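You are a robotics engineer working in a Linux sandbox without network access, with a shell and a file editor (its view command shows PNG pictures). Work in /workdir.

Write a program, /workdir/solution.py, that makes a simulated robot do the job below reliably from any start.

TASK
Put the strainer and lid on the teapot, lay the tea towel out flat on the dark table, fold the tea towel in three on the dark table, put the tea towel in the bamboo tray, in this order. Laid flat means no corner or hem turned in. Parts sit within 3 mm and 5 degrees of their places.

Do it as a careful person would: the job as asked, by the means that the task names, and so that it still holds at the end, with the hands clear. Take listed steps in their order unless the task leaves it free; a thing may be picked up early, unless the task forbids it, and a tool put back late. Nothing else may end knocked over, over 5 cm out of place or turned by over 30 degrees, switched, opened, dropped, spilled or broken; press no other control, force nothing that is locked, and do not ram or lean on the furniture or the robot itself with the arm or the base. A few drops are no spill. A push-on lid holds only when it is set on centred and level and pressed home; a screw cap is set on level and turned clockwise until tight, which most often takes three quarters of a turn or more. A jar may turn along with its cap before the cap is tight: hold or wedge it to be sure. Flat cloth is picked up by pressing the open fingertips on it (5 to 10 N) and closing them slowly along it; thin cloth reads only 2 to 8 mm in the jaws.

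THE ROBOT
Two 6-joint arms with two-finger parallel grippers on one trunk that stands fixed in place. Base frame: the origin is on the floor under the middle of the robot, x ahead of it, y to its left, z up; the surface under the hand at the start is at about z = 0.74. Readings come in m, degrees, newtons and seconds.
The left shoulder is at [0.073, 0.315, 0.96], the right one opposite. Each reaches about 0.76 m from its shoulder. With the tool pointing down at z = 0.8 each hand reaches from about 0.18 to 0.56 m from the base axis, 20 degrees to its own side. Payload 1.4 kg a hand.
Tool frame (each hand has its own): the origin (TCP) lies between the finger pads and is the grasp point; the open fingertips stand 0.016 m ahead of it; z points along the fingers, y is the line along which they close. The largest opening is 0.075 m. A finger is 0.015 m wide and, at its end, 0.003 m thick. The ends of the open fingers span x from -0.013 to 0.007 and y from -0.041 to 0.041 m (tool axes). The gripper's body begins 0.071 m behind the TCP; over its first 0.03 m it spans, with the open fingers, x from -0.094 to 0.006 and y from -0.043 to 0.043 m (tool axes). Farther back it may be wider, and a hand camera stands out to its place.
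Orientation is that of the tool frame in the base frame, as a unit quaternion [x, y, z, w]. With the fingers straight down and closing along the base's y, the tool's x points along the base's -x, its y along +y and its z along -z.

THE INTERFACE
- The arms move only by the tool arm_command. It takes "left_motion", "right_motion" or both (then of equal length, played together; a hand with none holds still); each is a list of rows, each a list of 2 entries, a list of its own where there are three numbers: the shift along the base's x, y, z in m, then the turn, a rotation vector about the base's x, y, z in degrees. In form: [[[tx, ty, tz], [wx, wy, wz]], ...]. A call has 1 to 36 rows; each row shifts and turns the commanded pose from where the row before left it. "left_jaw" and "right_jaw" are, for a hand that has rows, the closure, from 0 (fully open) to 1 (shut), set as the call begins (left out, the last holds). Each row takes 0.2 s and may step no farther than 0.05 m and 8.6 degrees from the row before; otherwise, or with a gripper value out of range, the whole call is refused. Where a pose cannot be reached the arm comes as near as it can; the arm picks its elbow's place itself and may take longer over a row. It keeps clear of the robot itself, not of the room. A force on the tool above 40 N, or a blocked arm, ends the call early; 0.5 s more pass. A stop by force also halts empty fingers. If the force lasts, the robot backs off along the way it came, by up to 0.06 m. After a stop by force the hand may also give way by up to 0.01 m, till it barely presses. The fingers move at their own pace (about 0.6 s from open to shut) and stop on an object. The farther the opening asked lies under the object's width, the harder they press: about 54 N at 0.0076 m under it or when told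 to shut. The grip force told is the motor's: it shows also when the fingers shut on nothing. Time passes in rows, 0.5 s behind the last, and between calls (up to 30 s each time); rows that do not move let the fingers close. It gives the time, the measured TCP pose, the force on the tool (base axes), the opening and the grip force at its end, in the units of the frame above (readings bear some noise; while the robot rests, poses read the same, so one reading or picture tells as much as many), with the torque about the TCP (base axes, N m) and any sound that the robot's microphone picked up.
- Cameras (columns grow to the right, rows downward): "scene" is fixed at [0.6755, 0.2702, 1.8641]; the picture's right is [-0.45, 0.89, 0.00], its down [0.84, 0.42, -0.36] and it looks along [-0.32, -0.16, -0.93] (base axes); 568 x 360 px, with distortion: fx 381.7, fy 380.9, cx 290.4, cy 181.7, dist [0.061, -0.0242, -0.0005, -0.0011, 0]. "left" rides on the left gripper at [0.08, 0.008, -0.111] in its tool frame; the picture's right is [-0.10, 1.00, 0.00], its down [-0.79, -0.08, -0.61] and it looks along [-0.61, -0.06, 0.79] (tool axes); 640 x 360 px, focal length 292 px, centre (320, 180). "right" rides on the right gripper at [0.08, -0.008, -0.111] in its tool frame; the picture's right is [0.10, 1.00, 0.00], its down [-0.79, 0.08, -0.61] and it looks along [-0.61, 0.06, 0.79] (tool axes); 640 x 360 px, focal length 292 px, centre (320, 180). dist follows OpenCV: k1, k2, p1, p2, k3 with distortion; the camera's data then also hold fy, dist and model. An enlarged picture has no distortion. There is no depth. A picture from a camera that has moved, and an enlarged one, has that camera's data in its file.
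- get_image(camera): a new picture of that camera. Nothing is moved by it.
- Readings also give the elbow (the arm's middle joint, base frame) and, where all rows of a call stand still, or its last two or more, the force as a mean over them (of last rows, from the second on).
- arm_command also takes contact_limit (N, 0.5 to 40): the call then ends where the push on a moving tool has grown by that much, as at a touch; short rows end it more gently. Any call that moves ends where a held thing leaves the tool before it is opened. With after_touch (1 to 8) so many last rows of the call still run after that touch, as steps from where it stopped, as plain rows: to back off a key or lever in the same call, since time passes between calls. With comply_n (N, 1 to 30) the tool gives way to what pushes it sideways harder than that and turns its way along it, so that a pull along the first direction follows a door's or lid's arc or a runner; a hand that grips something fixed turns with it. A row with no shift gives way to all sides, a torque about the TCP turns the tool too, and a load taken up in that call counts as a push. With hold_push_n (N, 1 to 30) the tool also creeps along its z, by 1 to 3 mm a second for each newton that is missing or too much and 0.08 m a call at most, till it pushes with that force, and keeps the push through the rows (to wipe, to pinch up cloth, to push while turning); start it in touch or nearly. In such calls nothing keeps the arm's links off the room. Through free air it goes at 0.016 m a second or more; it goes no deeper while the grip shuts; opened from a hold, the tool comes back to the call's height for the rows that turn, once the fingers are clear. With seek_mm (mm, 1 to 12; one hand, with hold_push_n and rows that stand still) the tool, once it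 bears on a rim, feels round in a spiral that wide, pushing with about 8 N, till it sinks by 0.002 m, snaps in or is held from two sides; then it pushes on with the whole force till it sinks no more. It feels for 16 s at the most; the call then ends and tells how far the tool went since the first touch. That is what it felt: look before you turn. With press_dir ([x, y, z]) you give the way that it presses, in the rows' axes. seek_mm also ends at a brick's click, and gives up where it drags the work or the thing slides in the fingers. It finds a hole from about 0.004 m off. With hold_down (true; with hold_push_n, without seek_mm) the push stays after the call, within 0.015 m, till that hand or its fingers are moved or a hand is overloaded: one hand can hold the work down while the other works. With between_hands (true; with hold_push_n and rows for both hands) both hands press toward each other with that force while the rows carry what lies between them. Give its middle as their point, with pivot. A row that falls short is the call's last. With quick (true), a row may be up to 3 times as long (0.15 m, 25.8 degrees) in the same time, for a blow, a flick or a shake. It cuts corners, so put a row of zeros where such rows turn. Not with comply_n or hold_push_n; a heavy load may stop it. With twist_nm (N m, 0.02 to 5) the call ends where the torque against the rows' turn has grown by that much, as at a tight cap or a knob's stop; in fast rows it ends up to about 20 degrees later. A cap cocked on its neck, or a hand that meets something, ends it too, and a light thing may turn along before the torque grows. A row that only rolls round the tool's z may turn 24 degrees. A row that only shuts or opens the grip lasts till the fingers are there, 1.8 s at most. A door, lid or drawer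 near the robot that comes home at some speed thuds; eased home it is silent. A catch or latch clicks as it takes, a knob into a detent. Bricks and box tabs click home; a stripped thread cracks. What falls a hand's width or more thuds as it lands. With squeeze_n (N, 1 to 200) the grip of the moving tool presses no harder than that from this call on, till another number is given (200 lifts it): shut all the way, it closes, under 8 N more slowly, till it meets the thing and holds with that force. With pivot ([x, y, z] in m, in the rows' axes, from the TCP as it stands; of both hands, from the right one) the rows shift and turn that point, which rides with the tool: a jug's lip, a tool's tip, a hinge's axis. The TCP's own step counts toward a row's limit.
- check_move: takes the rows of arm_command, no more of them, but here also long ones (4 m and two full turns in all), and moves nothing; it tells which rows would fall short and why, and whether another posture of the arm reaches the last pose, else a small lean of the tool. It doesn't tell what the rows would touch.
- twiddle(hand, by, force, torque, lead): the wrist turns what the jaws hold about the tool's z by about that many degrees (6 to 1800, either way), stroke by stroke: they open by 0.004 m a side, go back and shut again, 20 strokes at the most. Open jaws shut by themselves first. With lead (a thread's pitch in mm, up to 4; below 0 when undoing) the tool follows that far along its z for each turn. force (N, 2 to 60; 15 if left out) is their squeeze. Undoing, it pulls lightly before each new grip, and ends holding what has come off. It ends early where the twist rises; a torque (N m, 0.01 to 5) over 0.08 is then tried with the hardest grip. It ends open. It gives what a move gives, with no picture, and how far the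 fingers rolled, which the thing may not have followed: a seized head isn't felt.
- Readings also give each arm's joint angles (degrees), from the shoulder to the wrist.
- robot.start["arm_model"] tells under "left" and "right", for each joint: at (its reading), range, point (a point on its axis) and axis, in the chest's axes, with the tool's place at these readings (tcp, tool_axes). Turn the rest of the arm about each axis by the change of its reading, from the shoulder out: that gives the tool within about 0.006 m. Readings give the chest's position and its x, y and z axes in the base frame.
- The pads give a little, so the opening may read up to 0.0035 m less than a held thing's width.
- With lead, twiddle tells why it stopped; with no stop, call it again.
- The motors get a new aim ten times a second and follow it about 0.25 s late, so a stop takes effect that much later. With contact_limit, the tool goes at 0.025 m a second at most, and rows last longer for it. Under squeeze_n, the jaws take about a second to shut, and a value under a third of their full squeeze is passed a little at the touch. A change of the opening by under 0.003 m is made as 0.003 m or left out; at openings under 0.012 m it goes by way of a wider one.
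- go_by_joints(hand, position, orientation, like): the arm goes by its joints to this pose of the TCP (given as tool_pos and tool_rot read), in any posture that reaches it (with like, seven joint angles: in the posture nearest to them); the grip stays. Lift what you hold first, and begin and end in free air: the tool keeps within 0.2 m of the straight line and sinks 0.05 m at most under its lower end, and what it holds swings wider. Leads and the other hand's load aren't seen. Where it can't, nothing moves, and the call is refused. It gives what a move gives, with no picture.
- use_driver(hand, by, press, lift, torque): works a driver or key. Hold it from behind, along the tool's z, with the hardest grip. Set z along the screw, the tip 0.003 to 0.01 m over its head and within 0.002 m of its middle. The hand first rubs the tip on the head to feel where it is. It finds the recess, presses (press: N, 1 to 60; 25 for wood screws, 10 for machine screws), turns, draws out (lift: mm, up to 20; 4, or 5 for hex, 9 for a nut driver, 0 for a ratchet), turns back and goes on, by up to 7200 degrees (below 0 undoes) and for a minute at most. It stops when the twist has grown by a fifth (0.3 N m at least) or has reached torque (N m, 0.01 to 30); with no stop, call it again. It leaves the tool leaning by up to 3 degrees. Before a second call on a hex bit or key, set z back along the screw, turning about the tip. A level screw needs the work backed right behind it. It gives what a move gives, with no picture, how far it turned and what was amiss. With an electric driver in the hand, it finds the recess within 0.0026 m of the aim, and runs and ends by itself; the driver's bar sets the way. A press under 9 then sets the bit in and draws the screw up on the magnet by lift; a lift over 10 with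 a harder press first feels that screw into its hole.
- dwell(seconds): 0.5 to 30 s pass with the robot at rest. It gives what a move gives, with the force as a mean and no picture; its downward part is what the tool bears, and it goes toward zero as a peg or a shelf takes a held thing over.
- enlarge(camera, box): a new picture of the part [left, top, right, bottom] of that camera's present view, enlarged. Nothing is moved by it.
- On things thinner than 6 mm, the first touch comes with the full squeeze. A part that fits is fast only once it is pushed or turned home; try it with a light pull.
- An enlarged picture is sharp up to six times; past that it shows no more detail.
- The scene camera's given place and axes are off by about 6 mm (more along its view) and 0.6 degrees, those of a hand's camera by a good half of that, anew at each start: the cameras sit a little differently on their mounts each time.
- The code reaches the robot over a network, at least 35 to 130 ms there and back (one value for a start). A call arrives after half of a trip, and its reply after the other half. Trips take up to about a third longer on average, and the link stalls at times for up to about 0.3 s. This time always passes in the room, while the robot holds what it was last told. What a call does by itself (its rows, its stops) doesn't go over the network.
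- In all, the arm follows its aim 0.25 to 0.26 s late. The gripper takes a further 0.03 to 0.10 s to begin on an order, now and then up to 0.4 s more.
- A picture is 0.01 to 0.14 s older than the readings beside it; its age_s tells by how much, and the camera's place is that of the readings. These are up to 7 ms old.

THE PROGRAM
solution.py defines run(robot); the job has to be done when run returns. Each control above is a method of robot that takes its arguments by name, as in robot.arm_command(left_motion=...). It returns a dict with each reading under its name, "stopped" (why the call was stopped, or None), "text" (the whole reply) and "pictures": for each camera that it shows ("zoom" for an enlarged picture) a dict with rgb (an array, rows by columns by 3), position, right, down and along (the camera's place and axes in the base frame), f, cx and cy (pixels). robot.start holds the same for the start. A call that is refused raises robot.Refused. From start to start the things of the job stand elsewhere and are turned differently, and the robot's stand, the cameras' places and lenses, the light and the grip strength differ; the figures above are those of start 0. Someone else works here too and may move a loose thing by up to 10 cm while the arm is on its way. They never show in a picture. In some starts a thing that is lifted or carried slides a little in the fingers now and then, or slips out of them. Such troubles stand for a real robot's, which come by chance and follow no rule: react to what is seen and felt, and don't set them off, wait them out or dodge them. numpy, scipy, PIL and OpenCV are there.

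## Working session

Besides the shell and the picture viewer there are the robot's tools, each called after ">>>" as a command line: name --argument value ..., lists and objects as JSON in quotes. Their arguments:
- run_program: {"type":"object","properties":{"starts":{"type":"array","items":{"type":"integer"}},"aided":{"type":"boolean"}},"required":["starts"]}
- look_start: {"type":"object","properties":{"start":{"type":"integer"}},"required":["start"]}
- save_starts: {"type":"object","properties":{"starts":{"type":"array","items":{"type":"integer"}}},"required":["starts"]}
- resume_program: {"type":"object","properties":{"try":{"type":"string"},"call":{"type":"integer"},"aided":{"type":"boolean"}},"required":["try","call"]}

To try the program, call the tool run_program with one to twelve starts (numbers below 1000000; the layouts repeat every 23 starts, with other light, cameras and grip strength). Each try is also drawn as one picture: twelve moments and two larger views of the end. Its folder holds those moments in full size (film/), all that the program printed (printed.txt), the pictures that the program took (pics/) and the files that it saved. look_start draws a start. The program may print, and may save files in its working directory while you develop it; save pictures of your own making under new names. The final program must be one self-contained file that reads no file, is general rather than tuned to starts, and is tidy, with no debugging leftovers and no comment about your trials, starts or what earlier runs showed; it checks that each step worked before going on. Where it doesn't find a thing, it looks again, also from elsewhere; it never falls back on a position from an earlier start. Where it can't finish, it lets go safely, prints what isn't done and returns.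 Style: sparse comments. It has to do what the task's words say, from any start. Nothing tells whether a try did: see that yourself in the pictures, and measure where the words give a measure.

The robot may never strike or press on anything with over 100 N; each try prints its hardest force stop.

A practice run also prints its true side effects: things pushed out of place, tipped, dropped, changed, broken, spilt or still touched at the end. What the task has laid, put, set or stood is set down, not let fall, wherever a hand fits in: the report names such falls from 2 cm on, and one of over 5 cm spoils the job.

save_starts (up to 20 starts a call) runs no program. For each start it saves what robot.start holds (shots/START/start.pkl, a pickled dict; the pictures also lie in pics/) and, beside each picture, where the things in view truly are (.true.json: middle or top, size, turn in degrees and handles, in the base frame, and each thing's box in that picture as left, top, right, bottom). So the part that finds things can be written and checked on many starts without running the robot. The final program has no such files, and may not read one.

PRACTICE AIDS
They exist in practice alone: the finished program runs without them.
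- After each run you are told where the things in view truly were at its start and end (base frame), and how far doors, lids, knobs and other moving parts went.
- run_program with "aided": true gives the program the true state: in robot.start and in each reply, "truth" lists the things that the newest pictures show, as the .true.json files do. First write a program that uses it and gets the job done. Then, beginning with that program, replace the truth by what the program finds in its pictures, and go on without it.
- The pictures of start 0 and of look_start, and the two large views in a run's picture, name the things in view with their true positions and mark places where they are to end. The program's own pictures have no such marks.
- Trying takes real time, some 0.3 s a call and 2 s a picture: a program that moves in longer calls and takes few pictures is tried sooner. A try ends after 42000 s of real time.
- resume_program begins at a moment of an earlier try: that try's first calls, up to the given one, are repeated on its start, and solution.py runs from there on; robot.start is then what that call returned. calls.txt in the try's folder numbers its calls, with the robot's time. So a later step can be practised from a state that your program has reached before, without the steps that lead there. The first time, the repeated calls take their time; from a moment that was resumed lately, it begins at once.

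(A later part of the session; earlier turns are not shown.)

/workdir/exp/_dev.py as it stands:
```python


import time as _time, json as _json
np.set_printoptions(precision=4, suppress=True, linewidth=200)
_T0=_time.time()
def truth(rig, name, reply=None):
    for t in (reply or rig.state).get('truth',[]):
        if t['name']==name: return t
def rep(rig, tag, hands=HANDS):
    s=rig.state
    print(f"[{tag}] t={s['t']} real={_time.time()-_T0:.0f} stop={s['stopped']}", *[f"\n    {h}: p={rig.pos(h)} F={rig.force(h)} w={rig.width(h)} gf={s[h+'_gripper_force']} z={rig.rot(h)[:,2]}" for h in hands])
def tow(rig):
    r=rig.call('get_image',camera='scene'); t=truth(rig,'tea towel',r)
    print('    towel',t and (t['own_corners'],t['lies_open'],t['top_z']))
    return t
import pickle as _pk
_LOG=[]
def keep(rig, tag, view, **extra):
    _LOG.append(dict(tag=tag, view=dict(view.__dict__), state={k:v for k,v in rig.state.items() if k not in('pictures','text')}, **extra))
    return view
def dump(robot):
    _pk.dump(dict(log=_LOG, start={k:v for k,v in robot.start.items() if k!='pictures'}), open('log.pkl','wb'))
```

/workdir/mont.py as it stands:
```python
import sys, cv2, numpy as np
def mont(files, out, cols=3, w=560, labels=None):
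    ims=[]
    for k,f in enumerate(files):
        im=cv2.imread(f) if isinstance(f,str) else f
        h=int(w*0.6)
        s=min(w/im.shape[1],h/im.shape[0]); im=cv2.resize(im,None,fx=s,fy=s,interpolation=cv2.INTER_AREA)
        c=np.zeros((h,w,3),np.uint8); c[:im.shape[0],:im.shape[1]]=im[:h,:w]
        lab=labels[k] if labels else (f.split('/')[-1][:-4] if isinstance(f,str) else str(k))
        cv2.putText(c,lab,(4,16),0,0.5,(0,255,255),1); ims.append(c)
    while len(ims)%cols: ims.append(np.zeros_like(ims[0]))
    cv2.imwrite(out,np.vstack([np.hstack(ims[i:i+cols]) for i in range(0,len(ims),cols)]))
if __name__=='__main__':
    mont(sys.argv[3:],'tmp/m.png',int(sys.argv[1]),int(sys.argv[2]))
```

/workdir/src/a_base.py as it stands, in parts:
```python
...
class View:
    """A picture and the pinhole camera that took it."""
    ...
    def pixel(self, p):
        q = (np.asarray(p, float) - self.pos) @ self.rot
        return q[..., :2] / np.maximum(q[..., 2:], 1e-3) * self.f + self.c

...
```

>>> run_program --starts '[0,1,2,3,5,6]' --aided true

```text
start 0: the program ran to its end; ended at 22 s after 37 calls; force stops 0; side effects: none; picture: runs/006_start0/film.png
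truly, at the start (base frame, m): teapot middle [0.397, 0.52, 0.778], turned 62.0 degrees; tea strainer middle [0.283, 0.29, 0.77], turned -4.0 degrees; teapot lid middle [0.353, 0.19, 0.757], turned -62.0 degrees; tea towel middle [0.385, -0.03, 0.76], its own corners [[0.403, 0.072, 0.741], [0.347, 0.009, 0.741], [0.399, -0.177, 0.741], [0.389, -0.053, 0.796]], 18% lying open; dark table top [0.485, 0.05, 0.74], turned -90.0 degrees; towel tray top [0.41, -0.31, 0.746], turned -90.0 degrees; bamboo tray middle [0.41, -0.31, 0.751], turned -90.0 degrees
truly, at the end (base frame, m): teapot middle [0.397, 0.52, 0.778], turned 62.0 degrees; tea strainer middle [0.283, 0.29, 0.77], turned -4.0 degrees; teapot lid middle [0.353, 0.19, 0.757], turned -62.0 degrees; tea towel middle [0.385, -0.03, 0.76], its own corners [[0.403, 0.072, 0.741], [0.347, 0.009, 0.741], [0.399, -0.177, 0.741], [0.389, -0.053, 0.796]], 18% lying open; dark table top [0.485, 0.05, 0.74], turned -90.0 degrees; towel tray top [0.41, -0.31, 0.746], turned -90.0 degrees; bamboo tray middle [0.41, -0.31, 0.751], turned -90.0 degrees
[park] t=3.0 real=12 stop=None 
    left: p=[0.1694 0.5363 1.002 ] F=[1.4 0.7 1.6] w=0.075 gf=0.1 z=[ 0.0028 -0.0006 -1.    ] 
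    right: p=[ 0.1707 -0.5331  1.0012] F=[-1.8  3.7 -3.2] w=0.075 gf=0.0 z=[-0.0022 -0.0034 -1.    ]
[p] t=6.0 real=34 stop=None 
    left: p=[0.3606 0.3001 0.9786] F=[-4.2 -0.5 -3. ] w=0.075 gf=0.2 z=[ 0.    -0.004 -1.   ] 
    right: p=[ 0.3599 -0.3004  0.9808] F=[-7.4 -0.2 -3. ] w=0.075 gf=0.0 z=[ 0.002  0.006 -1.   ]
[p] t=7.4 real=41 stop=None 
    left: p=[0.4581 0.3    0.8996] F=[-11.3  -0.1  -2.2] w=0.075 gf=0.1 z=[-0.008  0.002 -1.   ] 
    right: p=[ 0.4575 -0.303   0.8974] F=[-11.5  -0.1  -1.7] w=0.075 gf=0.0 z=[-0.004  0.006 -1.   ]
[p] t=8.7 real=48 stop=None 
    left: p=[0.5426 0.3005 0.8958] F=[5.1 1.6 0.2] w=0.075 gf=0.1 z=[ 0.3389  0.0036 -0.9408] 
    right: p=[ 0.5411 -0.3015  0.8998] F=[-4.5 -1.3 -0.9] w=0.075 gf=0.0 z=[ 0.333  -0.0072 -0.9429]
[p] t=10.5 real=56 stop=None 
    left: p=[0.4216 0.1309 0.9064] F=[ 4.6 -1.7  1. ] w=0.075 gf=0.1 z=[ 0.0221 -0.0111 -0.9997] 
    right: p=[ 0.4251 -0.1297  0.9032] F=[-11.4  -4.2  -3.6] w=0.075 gf=0.0 z=[ 0.0137  0.003  -0.9999]
[p] t=12.5 real=68 stop=None 
    left: p=[0.424  0.1321 0.8938] F=[ 1.7 -1.3 -0.5] w=0.075 gf=0.2 z=[-0.0147  0.0137 -0.9998] 
    right: p=[ 0.4218 -0.1296  0.8969] F=[-4.8 -4.2 -1.4] w=0.075 gf=0.0 z=[-0.0095 -0.0073 -0.9999]
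[p] t=16.2 real=85 stop=None 
    left: p=[0.404  0.2378 0.9011] F=[ 5.4 -1.1  1.8] w=0.075 gf=0.1 z=[-0.0103  0.0129 -0.9999] 
    right: p=[ 0.4057 -0.2395  0.8997] F=[6.  0.1 0.7] w=0.075 gf=0.1 z=[-0.0024 -0.0099 -0.9999]
[p] t=18.6 real=96 stop=None 
    left: p=[0.405  0.2394 0.9026] F=[-10.3  -0.5  -2. ] w=0.075 gf=0.0 z=[-0.0555 -0.3375 -0.9397] 
    right: p=[ 0.4043 -0.238   0.9023] F=[-4.9  0.4 -2. ] w=0.075 gf=0.1 z=[-0.0569  0.3296 -0.9424]
[p] t=20.4 real=105 stop=None 
    left: p=[0.4051 0.2404 0.9003] F=[-4.1  1.7 -0.9] w=0.075 gf=0.0 z=[ 0.0582  0.3293 -0.9424] 
    right: p=[ 0.4054 -0.2389  0.9004] F=[-8.3 -4.  -2.2] w=0.075 gf=0.0 z=[ 0.06   -0.3234 -0.9443]
[p] t=21.8 real=113 stop=None 
    left: p=[0.4616 0.2992 0.9005] F=[-10.9  -0.3  -2.2] w=0.075 gf=0.1 z=[-0.002  0.006 -1.   ] 
    right: p=[ 0.4596 -0.2996  0.9002] F=[-11.7   1.2  -2.3] w=0.075 gf=0.1 z=[ 0.002 -0.008 -1.   ]

start 1: the program ran to its end; ended at 21 s after 37 calls; force stops 0; side effects: none; picture: runs/006_start1/film.png
truly, at the start (base frame, m): teapot middle [0.631, 0.135, 0.778], turned -13.0 degrees; tea strainer middle [0.478, 0.173, 0.77], turned -76.0 degrees; teapot lid middle [0.316, 0.149, 0.757], turned -171.0 degrees; tea towel middle [0.547, -0.109, 0.762], its own corners [[0.523, 0.007, 0.741], [0.498, -0.094, 0.741], [0.626, -0.219, 0.741], [0.519, -0.168, 0.767]], 17% lying open; dark table top [0.535, -0.1, 0.74], turned -90.0 degrees; towel tray top [0.46, -0.46, 0.746], turned -90.0 degrees; bamboo tray middle [0.46, -0.46, 0.751], turned -90.0 degrees
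truly, at the end (base frame, m): teapot middle [0.631, 0.135, 0.778], turned -13.0 degrees; tea strainer middle [0.478, 0.173, 0.77], turned -76.0 degrees; teapot lid middle [0.316, 0.149, 0.757], turned -171.0 degrees; tea towel middle [0.547, -0.109, 0.762], its own corners [[0.523, 0.007, 0.741], [0.498, -0.094, 0.741], [0.626, -0.219, 0.741], [0.519, -0.168, 0.767]], 17% lying open; towel tray top [0.46, -0.46, 0.746], turned -90.0 degrees; bamboo tray middle [0.46, -0.46, 0.751], turned -90.0 degrees
[park] t=2.6 real=10 stop=None 
    left: p=[0.1709 0.5346 1.0001] F=[ 0.6  0.4 -0.6] w=0.075 gf=0.1 z=[-0.0004  0.0044 -1.    ] 
    right: p=[ 0.1696 -0.5353  0.9987] F=[-2.1  6.  -4.3] w=0.075 gf=0.1 z=[-0.0022 -0.0034 -1.    ]
[p] t=5.2 real=31 stop=None 
    left: p=[0.3579 0.3016 0.9806] F=[-5.7  0.5 -0.4] w=0.075 gf=0.0 z=[ 0.    -0.006 -1.   ] 
    right: p=[ 0.359  -0.301   0.9817] F=[-6.2 -0.2 -3.2] w=0.075 gf=0.1 z=[-0.004  0.006 -1.   ]
[p] t=6.5 real=39 stop=None 
    left: p=[0.4583 0.2992 0.901 ] F=[-10.8   1.4  -3.2] w=0.075 gf=0.1 z=[-0.002 -0.002 -1.   ] 
    right: p=[ 0.4598 -0.298   0.9   ] F=[-11.4  -1.1  -2.5] w=0.075 gf=0.1 z=[-0.012  -0.002  -0.9999]
[p] t=7.8 real=46 stop=None 
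    left: p=[0.5417 0.2996 0.8959] F=[6.7 0.3 0.7] w=0.075 gf=0.0 z=[ 0.3352  0.0052 -0.9421] 
    right: p=[ 0.541  -0.3006  0.8976] F=[12.5  1.5  1.3] w=0.075 gf=0.0 z=[ 0.3466 -0.0023 -0.938 ]
[p] t=9.4 real=54 stop=None 
    left: p=[0.4236 0.1329 0.9023] F=[-8.8  3.4 -2.6] w=0.075 gf=0.0 z=[ 0.0102 -0.0002 -0.9999] 
    right: p=[ 0.4229 -0.134   0.9025] F=[ 0.6 -0.2  0.4] w=0.075 gf=0.0 z=[ 0.0156  0.0035 -0.9999]
[p] t=11.3 real=62 stop=None 
    left: p=[0.4215 0.1312 0.8967] F=[ 4.6 -3.2  1.7] w=0.075 gf=0.1 z=[-0.0108  0.0057 -0.9999] 
    right: p=[ 0.4224 -0.1296  0.8981] F=[5.5 3.8 0.3] w=0.075 gf=0.1 z=[-0.0111 -0.0085 -0.9999]
[p] t=15.0 real=76 stop=None 
    left: p=[0.4056 0.2375 0.9014] F=[ 5.7 -0.9  0.1] w=0.075 gf=0.1 z=[-0.0078  0.0074 -0.9999] 
    right: p=[ 0.4043 -0.2372  0.9009] F=[5.2 0.5 0.5] w=0.075 gf=0.0 z=[-0.0052 -0.0064 -1.    ]
[p] t=17.4 real=87 stop=None 
    left: p=[0.4034 0.2392 0.9015] F=[-1.7 -0.7 -0.1] w=0.075 gf=0.1 z=[-0.0503 -0.3378 -0.9399] 
    right: p=[ 0.4055 -0.2405  0.9018] F=[5.4 1.  0.8] w=0.075 gf=0.1 z=[-0.0541  0.3356 -0.9404]
[p] t=19.2 real=97 stop=None 
    left: p=[0.4065 0.24   0.9011] F=[-6.4  2.8 -0.7] w=0.075 gf=0.1 z=[ 0.0618  0.3252 -0.9436] 
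    right: p=[ 0.4047 -0.2389  0.8997] F=[-0.6 -1.  -0.6] w=0.075 gf=0.1 z=[ 0.0627 -0.3287 -0.9423]
[p] t=20.8 real=105 stop=None 
    left: p=[0.4608 0.3002 0.8997] F=[1.  0.2 1. ] w=0.075 gf=0.0 z=[-0.002  0.008 -1.   ] 
    right: p=[ 0.4579 -0.3007  0.9003] F=[8.5 0.6 1.4] w=0.075 gf=0.0 z=[-0.004 -0.006 -1.   ]

start 2: the program ran to its end; ended at 22 s after 37 calls; force stops 0; side effects: none; picture: runs/006_start2/film.png
truly, at the start (base frame, m): teapot middle [0.479, 0.326, 0.778], turned -41.0 degrees; tea strainer middle [0.296, 0.349, 0.77], turned 75.0 degrees; teapot lid middle [0.348, 0.034, 0.757], turned -171.0 degrees; tea towel middle [0.514, -0.111, 0.76], its own corners [[0.525, 0.004, 0.741], [0.471, -0.075, 0.741], [0.538, -0.246, 0.743], [0.532, -0.143, 0.782]], 21% lying open; dark table top [0.535, -0.05, 0.74], turned -90.0 degrees; towel tray top [0.46, -0.41, 0.746], turned -90.0 degrees; bamboo tray middle [0.46, -0.41, 0.751], turned -90.0 degrees
truly, at the end (base frame, m): teapot middle [0.479, 0.326, 0.778], turned -41.0 degrees; tea strainer middle [0.296, 0.349, 0.77], turned 75.0 degrees; teapot lid middle [0.348, 0.034, 0.757], turned -171.0 degrees; tea towel middle [0.514, -0.111, 0.76], its own corners [[0.525, 0.004, 0.741], [0.471, -0.075, 0.741], [0.538, -0.246, 0.743], [0.532, -0.143, 0.782]], 21% lying open; dark table top [0.535, -0.05, 0.74], turned -90.0 degrees; towel tray top [0.46, -0.41, 0.746], turned -90.0 degrees; bamboo tray middle [0.46, -0.41, 0.751], turned -90.0 degrees
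[park] t=2.8 real=16 stop=None 
    left: p=[0.1688 0.5349 0.9993] F=[-2.1 -5.9 -4.2] w=0.0751 gf=0.1 z=[ 0.0044  0.0005 -1.    ] 
    right: p=[ 0.1698 -0.5357  0.9986] F=[-1.1  5.7 -4.8] w=0.0751 gf=0.1 z=[-0.0011 -0.0017 -1.    ]
[p] t=5.7 real=36 stop=None 
    left: p=[0.3594 0.3004 0.9813] F=[-9.4  1.1 -4.2] w=0.0751 gf=0.1 z=[-0.002  0.002 -1.   ] 
    right: p=[ 0.3597 -0.299   0.9821] F=[-8.4  0.3 -4.2] w=0.0751 gf=0.0 z=[ 0.     0.004 -1.   ]
[p] t=7.0 real=44 stop=None 
    left: p=[0.4604 0.3006 0.9006] F=[-11.5  -0.4  -2.3] w=0.0751 gf=0.1 z=[ 0.  0. -1.] 
    right: p=[ 0.46   -0.2999  0.9005] F=[-3.8 -0.6  0.2] w=0.0751 gf=0.1 z=[ 0.004  0.002 -1.   ]
[p] t=8.4 real=50 stop=None 
    left: p=[0.5399 0.301  0.8954] F=[ 0.2 -0.4 -0.5] w=0.0751 gf=0.1 z=[ 0.3352  0.002  -0.9421] 
    right: p=[ 0.5402 -0.3017  0.8962] F=[ 7.3 -0.9  2. ] w=0.0751 gf=0.2 z=[ 0.333  -0.0043 -0.9429]
[p] t=10.1 real=59 stop=None 
    left: p=[0.423  0.1306 0.9037] F=[-8.1  3.8 -1.9] w=0.0751 gf=0.1 z=[ 0.0078 -0.0017 -1.    ] 
    right: p=[ 0.4218 -0.134   0.9043] F=[-1.2 -1.  -1.9] w=0.0751 gf=0.2 z=[ 0.0082 -0.0002 -1.    ]
[p] t=12.1 real=67 stop=None 
    left: p=[0.4234 0.1307 0.8982] F=[ 4.3 -2.4  0.8] w=0.0751 gf=0.2 z=[-0.0104  0.0029 -0.9999] 
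    right: p=[ 0.4237 -0.1301  0.8972] F=[7.5 3.5 0. ] w=0.0751 gf=0.1 z=[-0.0092 -0.0045 -0.9999]
[p] t=15.8 real=92 stop=None 
    left: p=[0.4041 0.2363 0.9003] F=[6.2 0.3 0.3] w=0.0751 gf=0.1 z=[-0.0085  0.0137 -0.9999] 
    right: p=[ 0.4045 -0.2371  0.8996] F=[5.  1.3 1.2] w=0.0751 gf=0.1 z=[-0.0096 -0.0066 -0.9999]
[p] t=18.3 real=103 stop=None 
    left: p=[0.405  0.2392 0.9017] F=[-10.   -0.3  -1.6] w=0.0751 gf=0.1 z=[-0.0588 -0.3407 -0.9383] 
    right: p=[ 0.4032 -0.2397  0.9022] F=[-6.3 -0.1 -1.5] w=0.0751 gf=0.2 z=[-0.0533  0.3433 -0.9377]
[p] t=20.0 real=112 stop=None 
    left: p=[0.4045 0.2405 0.9011] F=[-7.6  3.4 -1.1] w=0.0751 gf=0.1 z=[ 0.058   0.3312 -0.9418] 
    right: p=[ 0.4054 -0.2405  0.9009] F=[ 1.2 -1.2 -1.7] w=0.0751 gf=0.0 z=[ 0.0578 -0.3313 -0.9418]
[p] t=21.5 real=120 stop=None 
    left: p=[0.4614 0.2993 0.9   ] F=[-8.5 -0.2 -1.6] w=0.0751 gf=0.1 z=[ 0.002  0.006 -1.   ] 
    right: p=[ 0.4599 -0.2996  0.9003] F=[-10.8  -0.1  -2.4] w=0.0751 gf=0.1 z=[ 0.004 -0.006 -1.   ]

start 3: the program ran to its end; ended at 23 s after 37 calls; force stops 0; side effects: none; picture: runs/006_start3/film.png
truly, at the start (base frame, m): teapot middle [0.515, 0.146, 0.778], turned 26.0 degrees; tea strainer middle [0.33, 0.282, 0.77], turned -81.0 degrees; teapot lid middle [0.29, 0.1, 0.757], turned -6.0 degrees; tea towel middle [0.441, -0.167, 0.76], its own corners [[0.389, -0.057, 0.741], [0.378, -0.156, 0.741], [0.543, -0.269, 0.741], [0.427, -0.234, 0.755]], 18% lying open; dark table top [0.485, -0.1, 0.74], turned -90.0 degrees; towel tray top [0.41, -0.46, 0.746], turned -90.0 degrees; bamboo tray middle [0.41, -0.46, 0.751], turned -90.0 degrees
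truly, at the end (base frame, m): teapot middle [0.515, 0.146, 0.778], turned 26.0 degrees; tea strainer middle [0.33, 0.282, 0.77], turned -81.0 degrees; teapot lid middle [0.29, 0.1, 0.757], turned -6.0 degrees; tea towel middle [0.441, -0.167, 0.76], its own corners [[0.389, -0.057, 0.741], [0.378, -0.156, 0.741], [0.543, -0.269, 0.741], [0.427, -0.234, 0.755]], 18% lying open; dark table top [0.485, -0.1, 0.74], turned -90.0 degrees; bamboo tray middle [0.41, -0.46, 0.751], turned -90.0 degrees
[park] t=2.6 real=11 stop=None 
    left: p=[0.1705 0.5363 1.    ] F=[2.6 2.4 2.1] w=0.075 gf=0.0 z=[ 0.0008  0.01   -0.9999] 
    right: p=[ 0.172  -0.5343  0.9977] F=[-2.3  5.4 -3.2] w=0.075 gf=0.0 z=[-0.0022 -0.0034 -1.    ]
[p] t=5.8 real=32 stop=None 
    left: p=[0.3598 0.2979 0.9814] F=[4.2 0.6 0.8] w=0.075 gf=0.0 z=[-0.006 -0.006 -1.   ] 
    right: p=[ 0.3571 -0.3007  0.9827] F=[-7.4  0.2 -4.2] w=0.075 gf=0.2 z=[ 0.002  0.006 -1.   ]
[p] t=7.3 real=40 stop=None 
    left: p=[0.4579 0.3007 0.8991] F=[-11.4  -0.6  -2.4] w=0.075 gf=0.1 z=[-0.008 -0.002 -1.   ] 
    right: p=[ 0.4601 -0.3007  0.9014] F=[-11.1  -0.5  -2.3] w=0.075 gf=0.0 z=[-0.006  0.    -1.   ]
[p] t=8.7 real=47 stop=None 
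    left: p=[0.5413 0.3014 0.898 ] F=[ 4.6 -0.3  0.9] w=0.075 gf=0.1 z=[ 0.3408  0.0016 -0.9401] 
    right: p=[ 0.5409 -0.2997  0.8979] F=[11.9  0.1  1.7] w=0.075 gf=0.0 z=[ 0.3389  0.001  -0.9408]
[p] t=10.6 real=55 stop=None 
    left: p=[0.4222 0.1332 0.9025] F=[-2.6  1.6 -2. ] w=0.075 gf=0.0 z=[ 0.0145  0.0008 -0.9999] 
    right: p=[ 0.4242 -0.1306  0.9036] F=[6.8 3.1 1.6] w=0.075 gf=0.0 z=[ 0.0204  0.0005 -0.9998]
[p] t=12.6 real=67 stop=None 
    left: p=[0.4241 0.1301 0.8972] F=[-4.7  3.  -1.5] w=0.075 gf=0.0 z=[-0.008  0.006 -1.   ] 
    right: p=[ 0.4201 -0.1323  0.8949] F=[1.  0.4 0.4] w=0.075 gf=0.0 z=[-0.0191 -0.0145 -0.9997]
[p] t=16.6 real=83 stop=None 
    left: p=[0.4041 0.2381 0.9015] F=[ 8.  -1.7  0.5] w=0.075 gf=0.1 z=[-0.0025  0.0055 -1.    ] 
    right: p=[ 0.4046 -0.2366  0.8996] F=[-0.2  0.5 -0.9] w=0.075 gf=0.1 z=[-0.013  -0.0139 -0.9998]
[p] t=19.3 real=94 stop=None 
    left: p=[0.4046 0.2394 0.9016] F=[-4.3 -0.5 -0.6] w=0.075 gf=0.0 z=[-0.0575 -0.3373 -0.9396] 
    right: p=[ 0.406  -0.24    0.9031] F=[6.5 0.3 1.5] w=0.075 gf=0.0 z=[-0.0506  0.3415 -0.9385]
[p] t=21.2 real=103 stop=None 
    left: p=[0.4046 0.2395 0.9001] F=[-7.3  4.7 -2.3] w=0.075 gf=0.0 z=[ 0.0613  0.3269 -0.9431] 
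    right: p=[ 0.4039 -0.2386  0.9   ] F=[-7.7 -3.9 -2. ] w=0.075 gf=0.0 z=[ 0.0541 -0.3315 -0.9419]
[p] t=22.6 real=110 stop=None 
    left: p=[0.4609 0.299  0.8992] F=[-8.   0.4 -2.6] w=0.075 gf=0.1 z=[ 0.004  0.006 -1.   ] 
    right: p=[ 0.4599 -0.3011  0.8993] F=[-10.3   0.6  -2.1] w=0.075 gf=0.0 z=[ 0.    -0.008 -1.   ]

start 5: the program ran to its end; ended at 22 s after 37 calls; force stops 0; side effects: none; picture: runs/006_start5/film.png
truly, at the start (base frame, m): teapot middle [0.444, 0.345, 0.778], turned -73.0 degrees; tea strainer middle [0.366, 0.5, 0.77], turned -106.0 degrees; teapot lid middle [0.297, 0.207, 0.757], turned 71.0 degrees; tea towel middle [0.473, -0.055, 0.762], its own corners [[0.435, 0.053, 0.741], [0.428, -0.029, 0.741], [0.561, -0.152, 0.741], [0.434, -0.084, 0.772]], 19% lying open; dark table top [0.485, 0.0, 0.74], turned -90.0 degrees; towel tray top [0.41, -0.36, 0.746], turned -90.0 degrees; bamboo tray middle [0.41, -0.36, 0.751], turned -90.0 degrees
truly, at the end (base frame, m): teapot middle [0.444, 0.345, 0.778], turned -73.0 degrees; tea strainer middle [0.366, 0.5, 0.77], turned -106.0 degrees; teapot lid middle [0.297, 0.207, 0.757], turned 71.0 degrees; tea towel middle [0.473, -0.055, 0.762], its own corners [[0.435, 0.053, 0.741], [0.428, -0.029, 0.741], [0.561, -0.152, 0.741], [0.434, -0.084, 0.772]], 19% lying open; dark table top [0.485, 0.0, 0.74], turned -90.0 degrees; towel tray top [0.41, -0.36, 0.746], turned -90.0 degrees; bamboo tray middle [0.41, -0.36, 0.751], turned -90.0 degrees
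[park] t=2.8 real=17 stop=None 
    left: p=[0.1699 0.5354 1.0011] F=[-0.5 -0.9 -1.1] w=0.075 gf=0.1 z=[-0.0011  0.0017 -1.    ] 
    right: p=[ 0.1681 -0.5366  0.9984] F=[-2.6  7.5 -5. ] w=0.075 gf=0.1 z=[-0.0068  0.0043 -1.    ]
[p] t=5.8 real=36 stop=None 
    left: p=[0.3595 0.2957 0.9801] F=[-8.   0.4 -3.7] w=0.075 gf=0.1 z=[ 0.002 -0.004 -1.   ] 
    right: p=[ 0.3602 -0.2977  0.9815] F=[ 2.  -0.3  0.8] w=0.075 gf=0.1 z=[ 0.004  0.006 -1.   ]
[p] t=7.1 real=43 stop=None 
    left: p=[0.4558 0.3002 0.8973] F=[-12.7   0.1  -2.7] w=0.075 gf=0.1 z=[-0.002  0.002 -1.   ] 
    right: p=[ 0.4615 -0.3001  0.8973] F=[-12.4   0.3  -3.2] w=0.075 gf=0.0 z=[-0.01   -0.002  -0.9999]
[p] t=8.5 real=49 stop=None 
    left: p=[0.5435 0.3027 0.9025] F=[-10.   -0.6  -2.2] w=0.075 gf=0.0 z=[ 0.3371  0.0026 -0.9415] 
    right: p=[ 0.541  -0.3007  0.8993] F=[5.4 1.2 0.1] w=0.075 gf=0.0 z=[ 0.3448  0.     -0.9387]
[p] t=10.2 real=57 stop=None 
    left: p=[0.4251 0.1335 0.9018] F=[-10.4   6.4  -2.7] w=0.075 gf=0.0 z=[ 0.0113 -0.0045 -0.9999] 
    right: p=[ 0.4211 -0.133   0.9033] F=[-9.2 -4.4 -2.4] w=0.075 gf=0.0 z=[ 0.0113  0.0046 -0.9999]
[p] t=12.2 real=66 stop=None 
    left: p=[0.4225 0.1302 0.8951] F=[-2.4  1.5 -0.4] w=0.075 gf=0.1 z=[-0.0127  0.0097 -0.9999] 
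    right: p=[ 0.4232 -0.1306  0.8975] F=[ 0.3  0.  -1.2] w=0.075 gf=0.1 z=[-0.0096 -0.0073 -0.9999]
[p] t=15.9 real=84 stop=None 
    left: p=[0.4043 0.2388 0.9025] F=[ 8.1 -0.9  1.2] w=0.075 gf=0.1 z=[-0.005   0.0109 -0.9999] 
    right: p=[ 0.4065 -0.2365  0.9018] F=[ 0.  -0.4  0.5] w=0.075 gf=0.0 z=[-0.0105 -0.0084 -0.9999]
[p] t=18.3 real=94 stop=None 
    left: p=[0.4045 0.2376 0.9008] F=[3.3 0.3 0.9] w=0.075 gf=0.1 z=[-0.0553 -0.3372 -0.9398] 
    right: p=[ 0.4028 -0.2396  0.901 ] F=[-10.1  -0.1  -1.7] w=0.075 gf=0.0 z=[-0.0552  0.3448 -0.9371]
[p] t=20.1 real=102 stop=None 
    left: p=[0.405  0.2418 0.9005] F=[-9.5  3.2 -1.4] w=0.075 gf=0.0 z=[ 0.058   0.3312 -0.9418] 
    right: p=[ 0.4053 -0.2399  0.8998] F=[6.1 2.1 0.1] w=0.075 gf=0.0 z=[ 0.0593 -0.3308 -0.9418]
[p] t=21.5 real=109 stop=None 
    left: p=[0.4603 0.3    0.9025] F=[-13.2  -0.3  -2.2] w=0.075 gf=0.0 z=[-0.     0.006 -1.   ] 
    right: p=[ 0.4591 -0.2995  0.8988] F=[-10.4  -0.3  -2.7] w=0.075 gf=0.1 z=[-0.002  -0.012  -0.9999]

start 6: the program ran to its end; ended at 21 s after 37 calls; force stops 0; side effects: none; picture: runs/006_start6/film.png
truly, at the start (base frame, m): teapot middle [0.551, 0.25, 0.778], turned -115.0 degrees; tea strainer middle [0.41, 0.204, 0.77], turned -121.0 degrees; teapot lid middle [0.278, 0.028, 0.757], turned -2.0 degrees; tea towel middle [0.39, -0.185, 0.761], its own corners [[0.338, -0.085, 0.741], [0.353, -0.181, 0.741], [0.499, -0.245, 0.741], [0.372, -0.233, 0.783]], 18% lying open; dark table top [0.485, -0.1, 0.74], turned -90.0 degrees; towel tray top [0.41, -0.46, 0.746], turned -90.0 degrees; bamboo tray middle [0.41, -0.46, 0.751], turned -90.0 degrees
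truly, at the end (base frame, m): teapot middle [0.551, 0.25, 0.778], turned -115.0 degrees; tea strainer middle [0.41, 0.204, 0.77], turned -121.0 degrees; teapot lid middle [0.278, 0.028, 0.757], turned -2.0 degrees; tea towel middle [0.39, -0.185, 0.761], its own corners [[0.338, -0.085, 0.741], [0.353, -0.181, 0.741], [0.499, -0.245, 0.741], [0.372, -0.233, 0.783]], 18% lying open; dark table top [0.485, -0.1, 0.74], turned -90.0 degrees; bamboo tray middle [0.41, -0.46, 0.751], turned -90.0 degrees
[park] t=2.8 real=10 stop=None 
    left: p=[0.1693 0.5352 0.9998] F=[-1.3 -6.7 -4.4] w=0.0751 gf=0.1 z=[-0.0021  0.0034 -1.    ] 
    right: p=[ 0.1704 -0.5359  0.9996] F=[-1.4  0.6  0.3] w=0.0751 gf=0.1 z=[ 0.0046 -0.0077 -1.    ]
[p] t=5.5 real=29 stop=None 
    left: p=[0.3598 0.3012 0.9814] F=[-8.  -0.2 -4.2] w=0.0751 gf=0.1 z=[ 0.004 -0.004 -1.   ] 
    right: p=[ 0.3595 -0.298   0.9808] F=[-8.  -0.2 -3.8] w=0.0751 gf=0.1 z=[-0.006  0.002 -1.   ]
[p] t=7.2 real=38 stop=None 
    left: p=[0.4597 0.2999 0.9014] F=[8.  1.7 1.4] w=0.0751 gf=0.1 z=[ 0.004  0.004 -1.   ] 
    right: p=[ 0.4583 -0.3003  0.9008] F=[ 1.9  0.2 -0.3] w=0.0751 gf=0.0 z=[-0.004 -0.    -1.   ]
[p] t=8.5 real=45 stop=None 
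    left: p=[0.539  0.3018 0.8937] F=[-5.1 -0.6 -0.3] w=0.0751 gf=0.0 z=[ 0.3237  0.0023 -0.9462] 
    right: p=[ 0.5401 -0.3004  0.8977] F=[ 5.9 -0.4  0.2] w=0.0751 gf=0.1 z=[ 0.337  -0.002  -0.9415]
[p] t=10.3 real=54 stop=None 
    left: p=[0.4236 0.1269 0.9058] F=[-11.2   5.9  -2.2] w=0.0751 gf=0.0 z=[ 0.0104 -0.0085 -0.9999] 
    right: p=[ 0.4224 -0.1322  0.9039] F=[-6.1 -2.8 -0.7] w=0.0751 gf=0.2 z=[ 0.0141  0.0011 -0.9999]
[p] t=12.2 real=62 stop=None 
    left: p=[0.4226 0.1335 0.8958] F=[ 0.4  0.  -1.2] w=0.0751 gf=0.1 z=[-0.0111  0.0085 -0.9999] 
    right: p=[ 0.4232 -0.1316  0.8947] F=[-4.6 -4.  -0.1] w=0.0751 gf=0.0 z=[-0.0115 -0.0113 -0.9999]
[p] t=15.8 real=76 stop=None 
    left: p=[0.4049 0.238  0.9005] F=[4.4 0.  1.2] w=0.0751 gf=0.0 z=[-0.006   0.0083 -0.9999] 
    right: p=[ 0.405  -0.2373  0.9014] F=[2.8 1.5 0.3] w=0.0751 gf=0.1 z=[-0.0052 -0.0064 -1.    ]
[p] t=18.2 real=87 stop=None 
    left: p=[0.4042 0.2396 0.9019] F=[-10.4  -1.2  -1.9] w=0.0751 gf=0.1 z=[-0.0536 -0.3377 -0.9397] 
    right: p=[ 0.4056 -0.2387  0.9008] F=[-1.  -0.2 -1.2] w=0.0751 gf=0.1 z=[-0.0505  0.3397 -0.9392]
[p] t=19.9 real=96 stop=None 
    left: p=[0.4057 0.2392 0.9016] F=[ 6.8 -2.   1.5] w=0.0751 gf=0.0 z=[ 0.0636  0.327  -0.9429] 
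    right: p=[ 0.405  -0.2409  0.9012] F=[-1.1 -0.9  0.1] w=0.0751 gf=0.1 z=[ 0.0644 -0.3248 -0.9436]
[p] t=21.1 real=103 stop=None 
    left: p=[0.4609 0.2998 0.8986] F=[-7.8  0.1 -0.8] w=0.0751 gf=0.0 z=[ 0.006   0.01   -0.9999] 
    right: p=[ 0.4597 -0.2989  0.8994] F=[4.6 0.3 0.4] w=0.0751 gf=0.2 z=[-0.002  -0.012  -0.9999]
```

```bash
cd /workdir; for d in runs/006*; do grep real $d/printed.txt | tail -1; done; d=$(ls -d runs/*start0 | tail -1); python3 mont.py 3 560 $(ls $d/pics/*.png | sed -n '9,14p;17,19p')
```

```text
[p] t=21.8 real=113 stop=None 
[p] t=20.8 real=105 stop=None 
[p] t=21.5 real=120 stop=None 
[p] t=22.6 real=110 stop=None 
[p] t=21.5 real=109 stop=None 
[p] t=21.1 real=103 stop=None 
```

View /workdir/tmp/m.png

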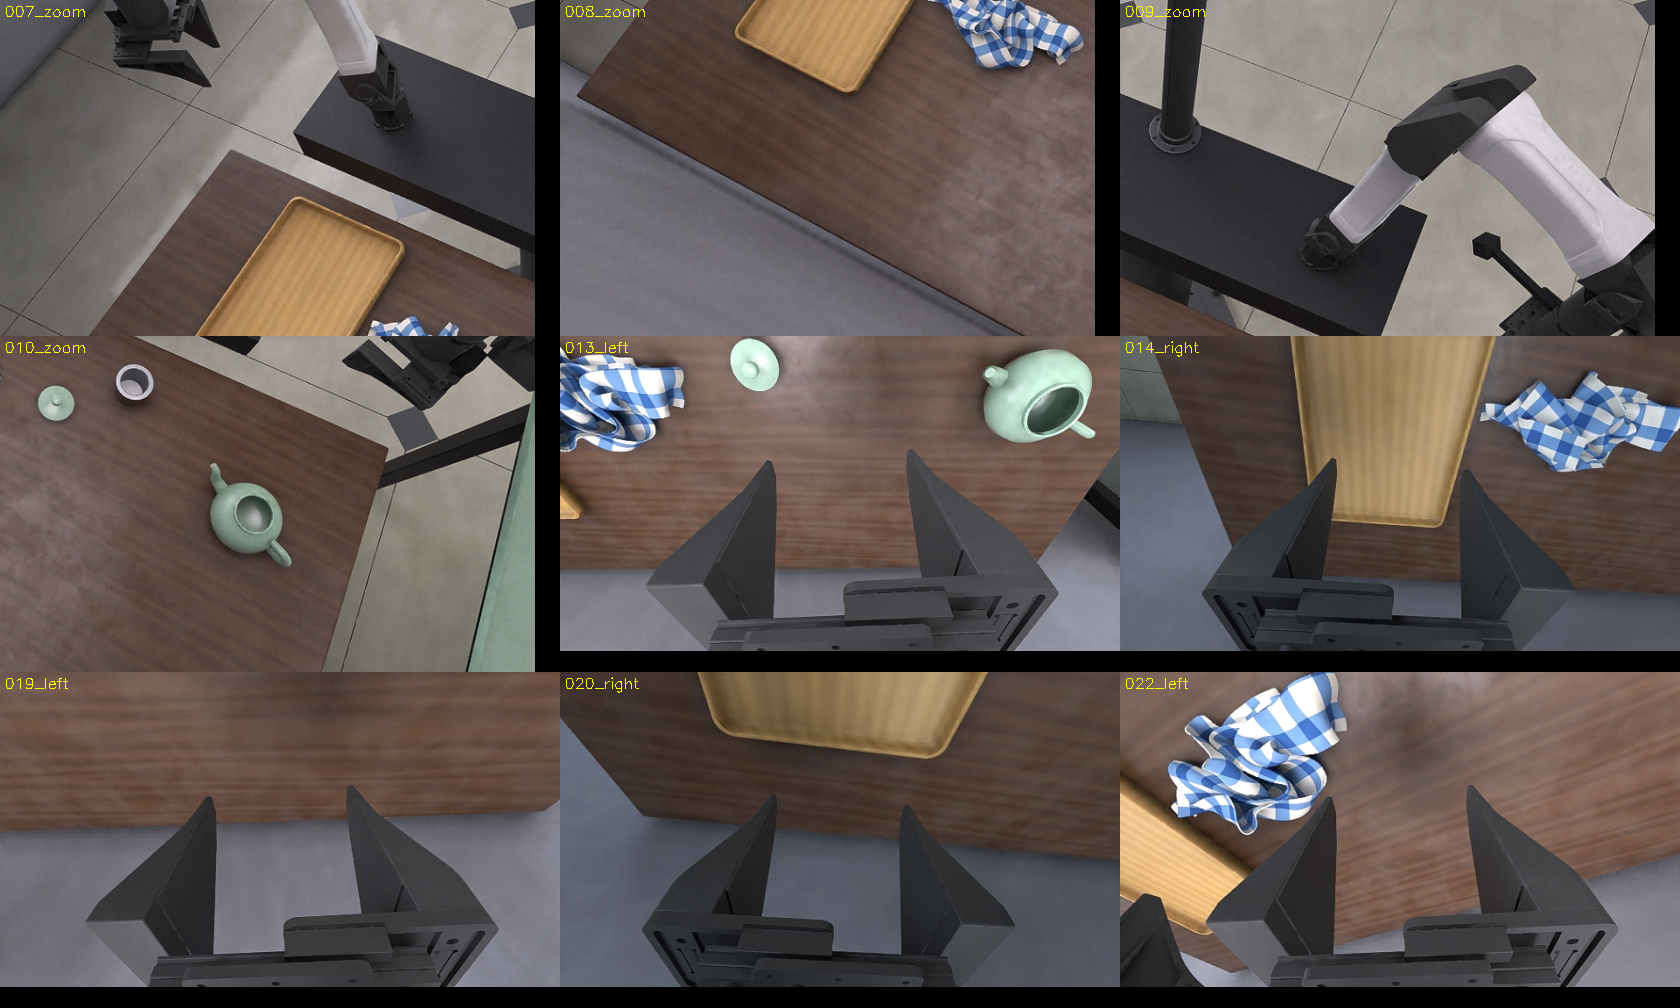

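```bash
cd /workdir
python3 - <<'EOF'
s=open('/workdir/exp/_dev.py').read()
s=s.replace("_T0=_time.time()","_T0=_time.time()\nimport builtins as _b\ndef print(*a,**k):\n    with open('log.txt','a') as f: _b.print(*a,**k,file=f)")
open('/workdir/exp/_dev.py','w').write(s)
EOF
cat > dev.py <<'EOF'
import glob,pickle,sys,json,time
for _p in sorted(glob.glob('/workdir/src/*.py')):
    exec(compile(open(_p).read(),_p,'exec'))
from mont import mont
np.set_printoptions(precision=4, suppress=True, linewidth=200)
def mkview(d):
    v=View.__new__(View); v.__dict__.update(d); return v
def load(run):
    L=pickle.load(open(f'/workdir/runs/{run}/log.pkl','rb'))
    for e in L['log']:
        if 'view' in e: e['v']=mkview(e['view'])
    return L
def pic(path):
    d=json.load(open(path[:-4]+'.json')); d['rgb']=cv2.imread(path)[...,::-1]; return View(d)
def bgr(im): return np.ascontiguousarray(im[...,::-1])
EOF
cat > t1.py <<'EOF'
from dev import *
L=load('006_start0')
xs=np.arange(0.2,0.8,0.001); ys=np.arange(-0.3,0.6,0.001)
G=np.stack(list(np.meshgrid(xs,ys,indexing='ij'))+[np.full((len(xs),len(ys)),0.74)],-1)
def ortho(v):
    px=v.pixel(G).astype(np.float32)
    return cv2.remap(v.rgb,px[...,0],px[...,1],cv2.INTER_LINEAR)
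def band(o):
    l=np.log(o.astype(np.float32)+5)
    s=l[...,0]
    return np.clip(128+2000*(cv2.GaussianBlur(s,(0,0),1.5)-cv2.GaussianBlur(s,(0,0),8)),0,255).astype(np.uint8)
tiles=[ortho(e['v']) for e in L['log'] if e['tag']=='tile']
S=np.max(tiles,0)
hs=[e for e in L['log'] if e['tag']=='left']
ims=[band(S)]+[band(ortho(hs[i]['v'])) for i in (0,1,3)]
cv2.imwrite('tmp/m.png',np.vstack([np.hstack(ims[:2]),np.hstack(ims[2:])]))
EOF
python3 t1.py
```

```text
(no output)
```

View /workdir/tmp/m.png

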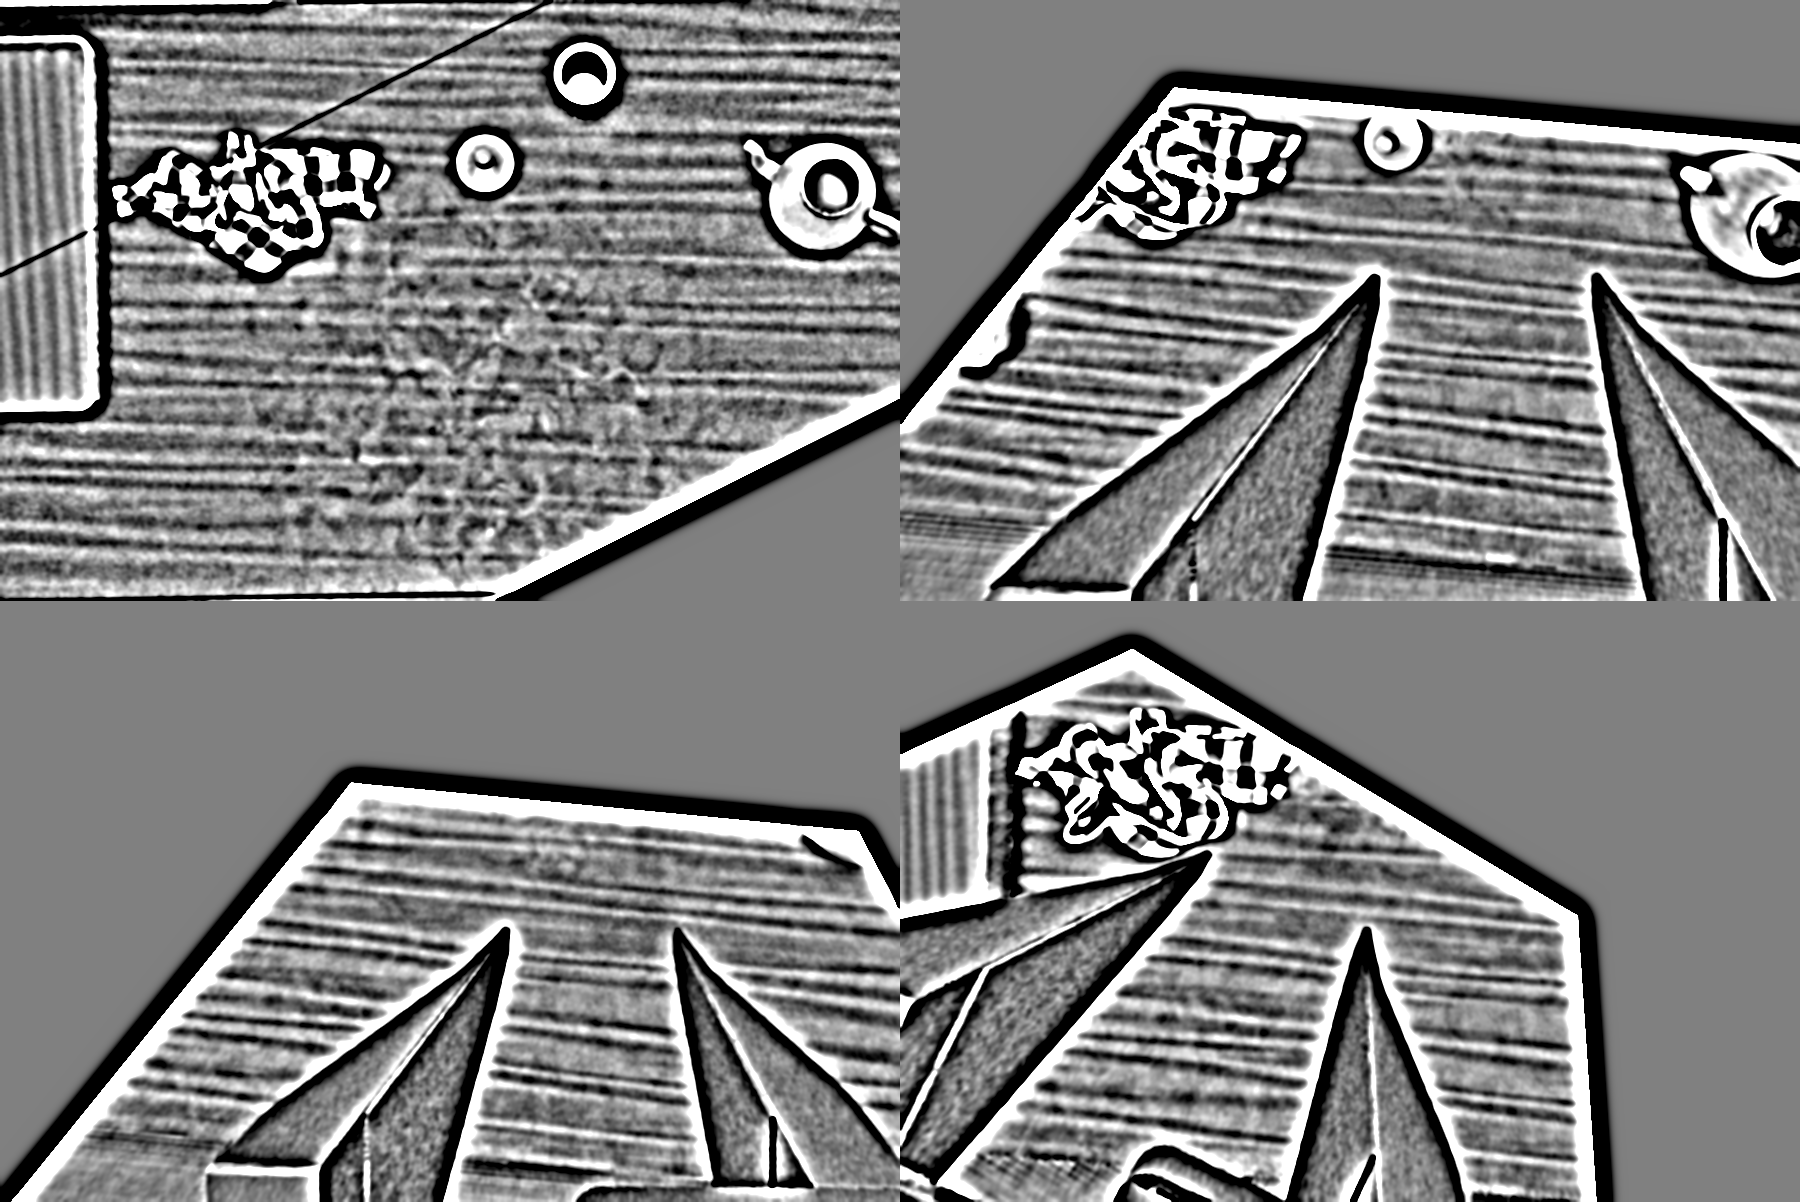

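```bash
cd /workdir; cat > t2.py <<'EOF'
from dev import *
from collections import defaultdict
S=defaultdict(list)
for s in range(40):
    d=pickle.load(open(f'shots/{s}/start.pkl','rb'))
    for cam,p in d['pictures'].items():
        im=p['rgb'].astype(float)
        T={t['name']:t for t in json.load(open(f'shots/{s}/pics/000_{cam}.true.json'))['things']}
        def box(n):
            if n in T and 'box' in T[n]:
                b=np.clip(T[n]['box'],0,None); return im[b[1]:b[3],b[0]:b[2]].reshape(-1,3)
        k='scene' if cam=='scene' else 'hand'
        x=box('teapot')
        if x is not None and len(x)>200:
            m=x[:,1]>x[:,0]+10
            if m.sum()>50: S[k,'green'].append(np.median(x[m],0))
        x=box('tea towel')
        if x is not None and len(x)>500:
            m=x[:,2]>x[:,0]+40
            if m.sum()>50:
                S[k,'blue'].append(np.median(x[m],0)); S[k,'white'].append(np.median(x[x[:,0]>=np.percentile(x[:,0],90)],0))
        x=box('bamboo tray')
        if x is not None and len(x)>3000:
            m=(x[:,1]>x[:,2]+22)
            if m.sum()>50: S[k,'tray'].append(np.median(x[m],0))
        if cam!='scene': S[k,'finger'].append(np.median(im[230:260,190:215].reshape(-1,3),0))
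        v=View(p)
        if 'dark table' in T:
            c=T['dark table']['top']
            P=np.random.rand(3000,3)*[0.5,1.1,0]+[c[0]-0.25,c[1]-0.55,0.74]
            px=v.pixel(P); ok=(px>0).all(1)&(px[:,0]<560)&(px[:,1]<(350 if cam=='scene' else 130))
            x=v.rgb[px[ok,1].astype(int),px[ok,0].astype(int)].astype(float)
            if len(x)>50: S[k,'table'].append(np.median(x,0))
for k,v in sorted(S.items()):
    v=np.array(v); l=np.log(v)
    f=lambda a:' '.join(f'{x:6.2f}' for x in np.percentile(a,[0,50,100]))
    print(k,len(v),'G',f(v[:,1]),'| ln R/G',f(l[:,0]-l[:,1]),'| ln B/G',f(l[:,2]-l[:,1]))
EOF
python3 t2.py
```

```text
('hand', 'blue') 67 G  83.00 116.00 181.00 | ln R/G  -0.35  -0.27  -0.20 | ln B/G   0.21   0.28   0.38
('hand', 'finger') 80 G  24.00  40.50  64.00 | ln R/G  -0.10   0.00   0.20 | ln B/G  -0.12  -0.02   0.08
('hand', 'green') 71 G  99.00 136.00 192.00 | ln R/G  -0.24  -0.17  -0.09 | ln B/G  -0.22  -0.14  -0.09
('hand', 'table') 69 G  60.50  77.50 171.00 | ln R/G   0.10   0.18   0.29 | ln B/G  -0.41  -0.13  -0.04
('hand', 'tray') 42 G 113.00 134.50 169.00 | ln R/G   0.17   0.24   0.33 | ln B/G  -0.56  -0.48  -0.42
('hand', 'white') 67 G 147.00 209.00 255.00 | ln R/G  -0.05   0.00   0.09 | ln B/G  -0.07  -0.02   0.05
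('scene', 'blue') 40 G  99.00 115.00 147.00 | ln R/G  -0.29  -0.25  -0.19 | ln B/G   0.23   0.26   0.30
('scene', 'green') 40 G 115.00 140.00 177.00 | ln R/G  -0.21  -0.16  -0.11 | ln B/G  -0.16  -0.13  -0.09
('scene', 'table') 39 G  64.00  74.00  97.00 | ln R/G   0.12   0.19   0.26 | ln B/G  -0.17  -0.13  -0.07
('scene', 'tray') 34 G 116.00 133.50 170.00 | ln R/G   0.18   0.23   0.28 | ln B/G  -0.49  -0.44  -0.41
('scene', 'white') 40 G 174.00 198.50 245.00 | ln R/G  -0.06  -0.01   0.03 | ln B/G  -0.02   0.01   0.05
```

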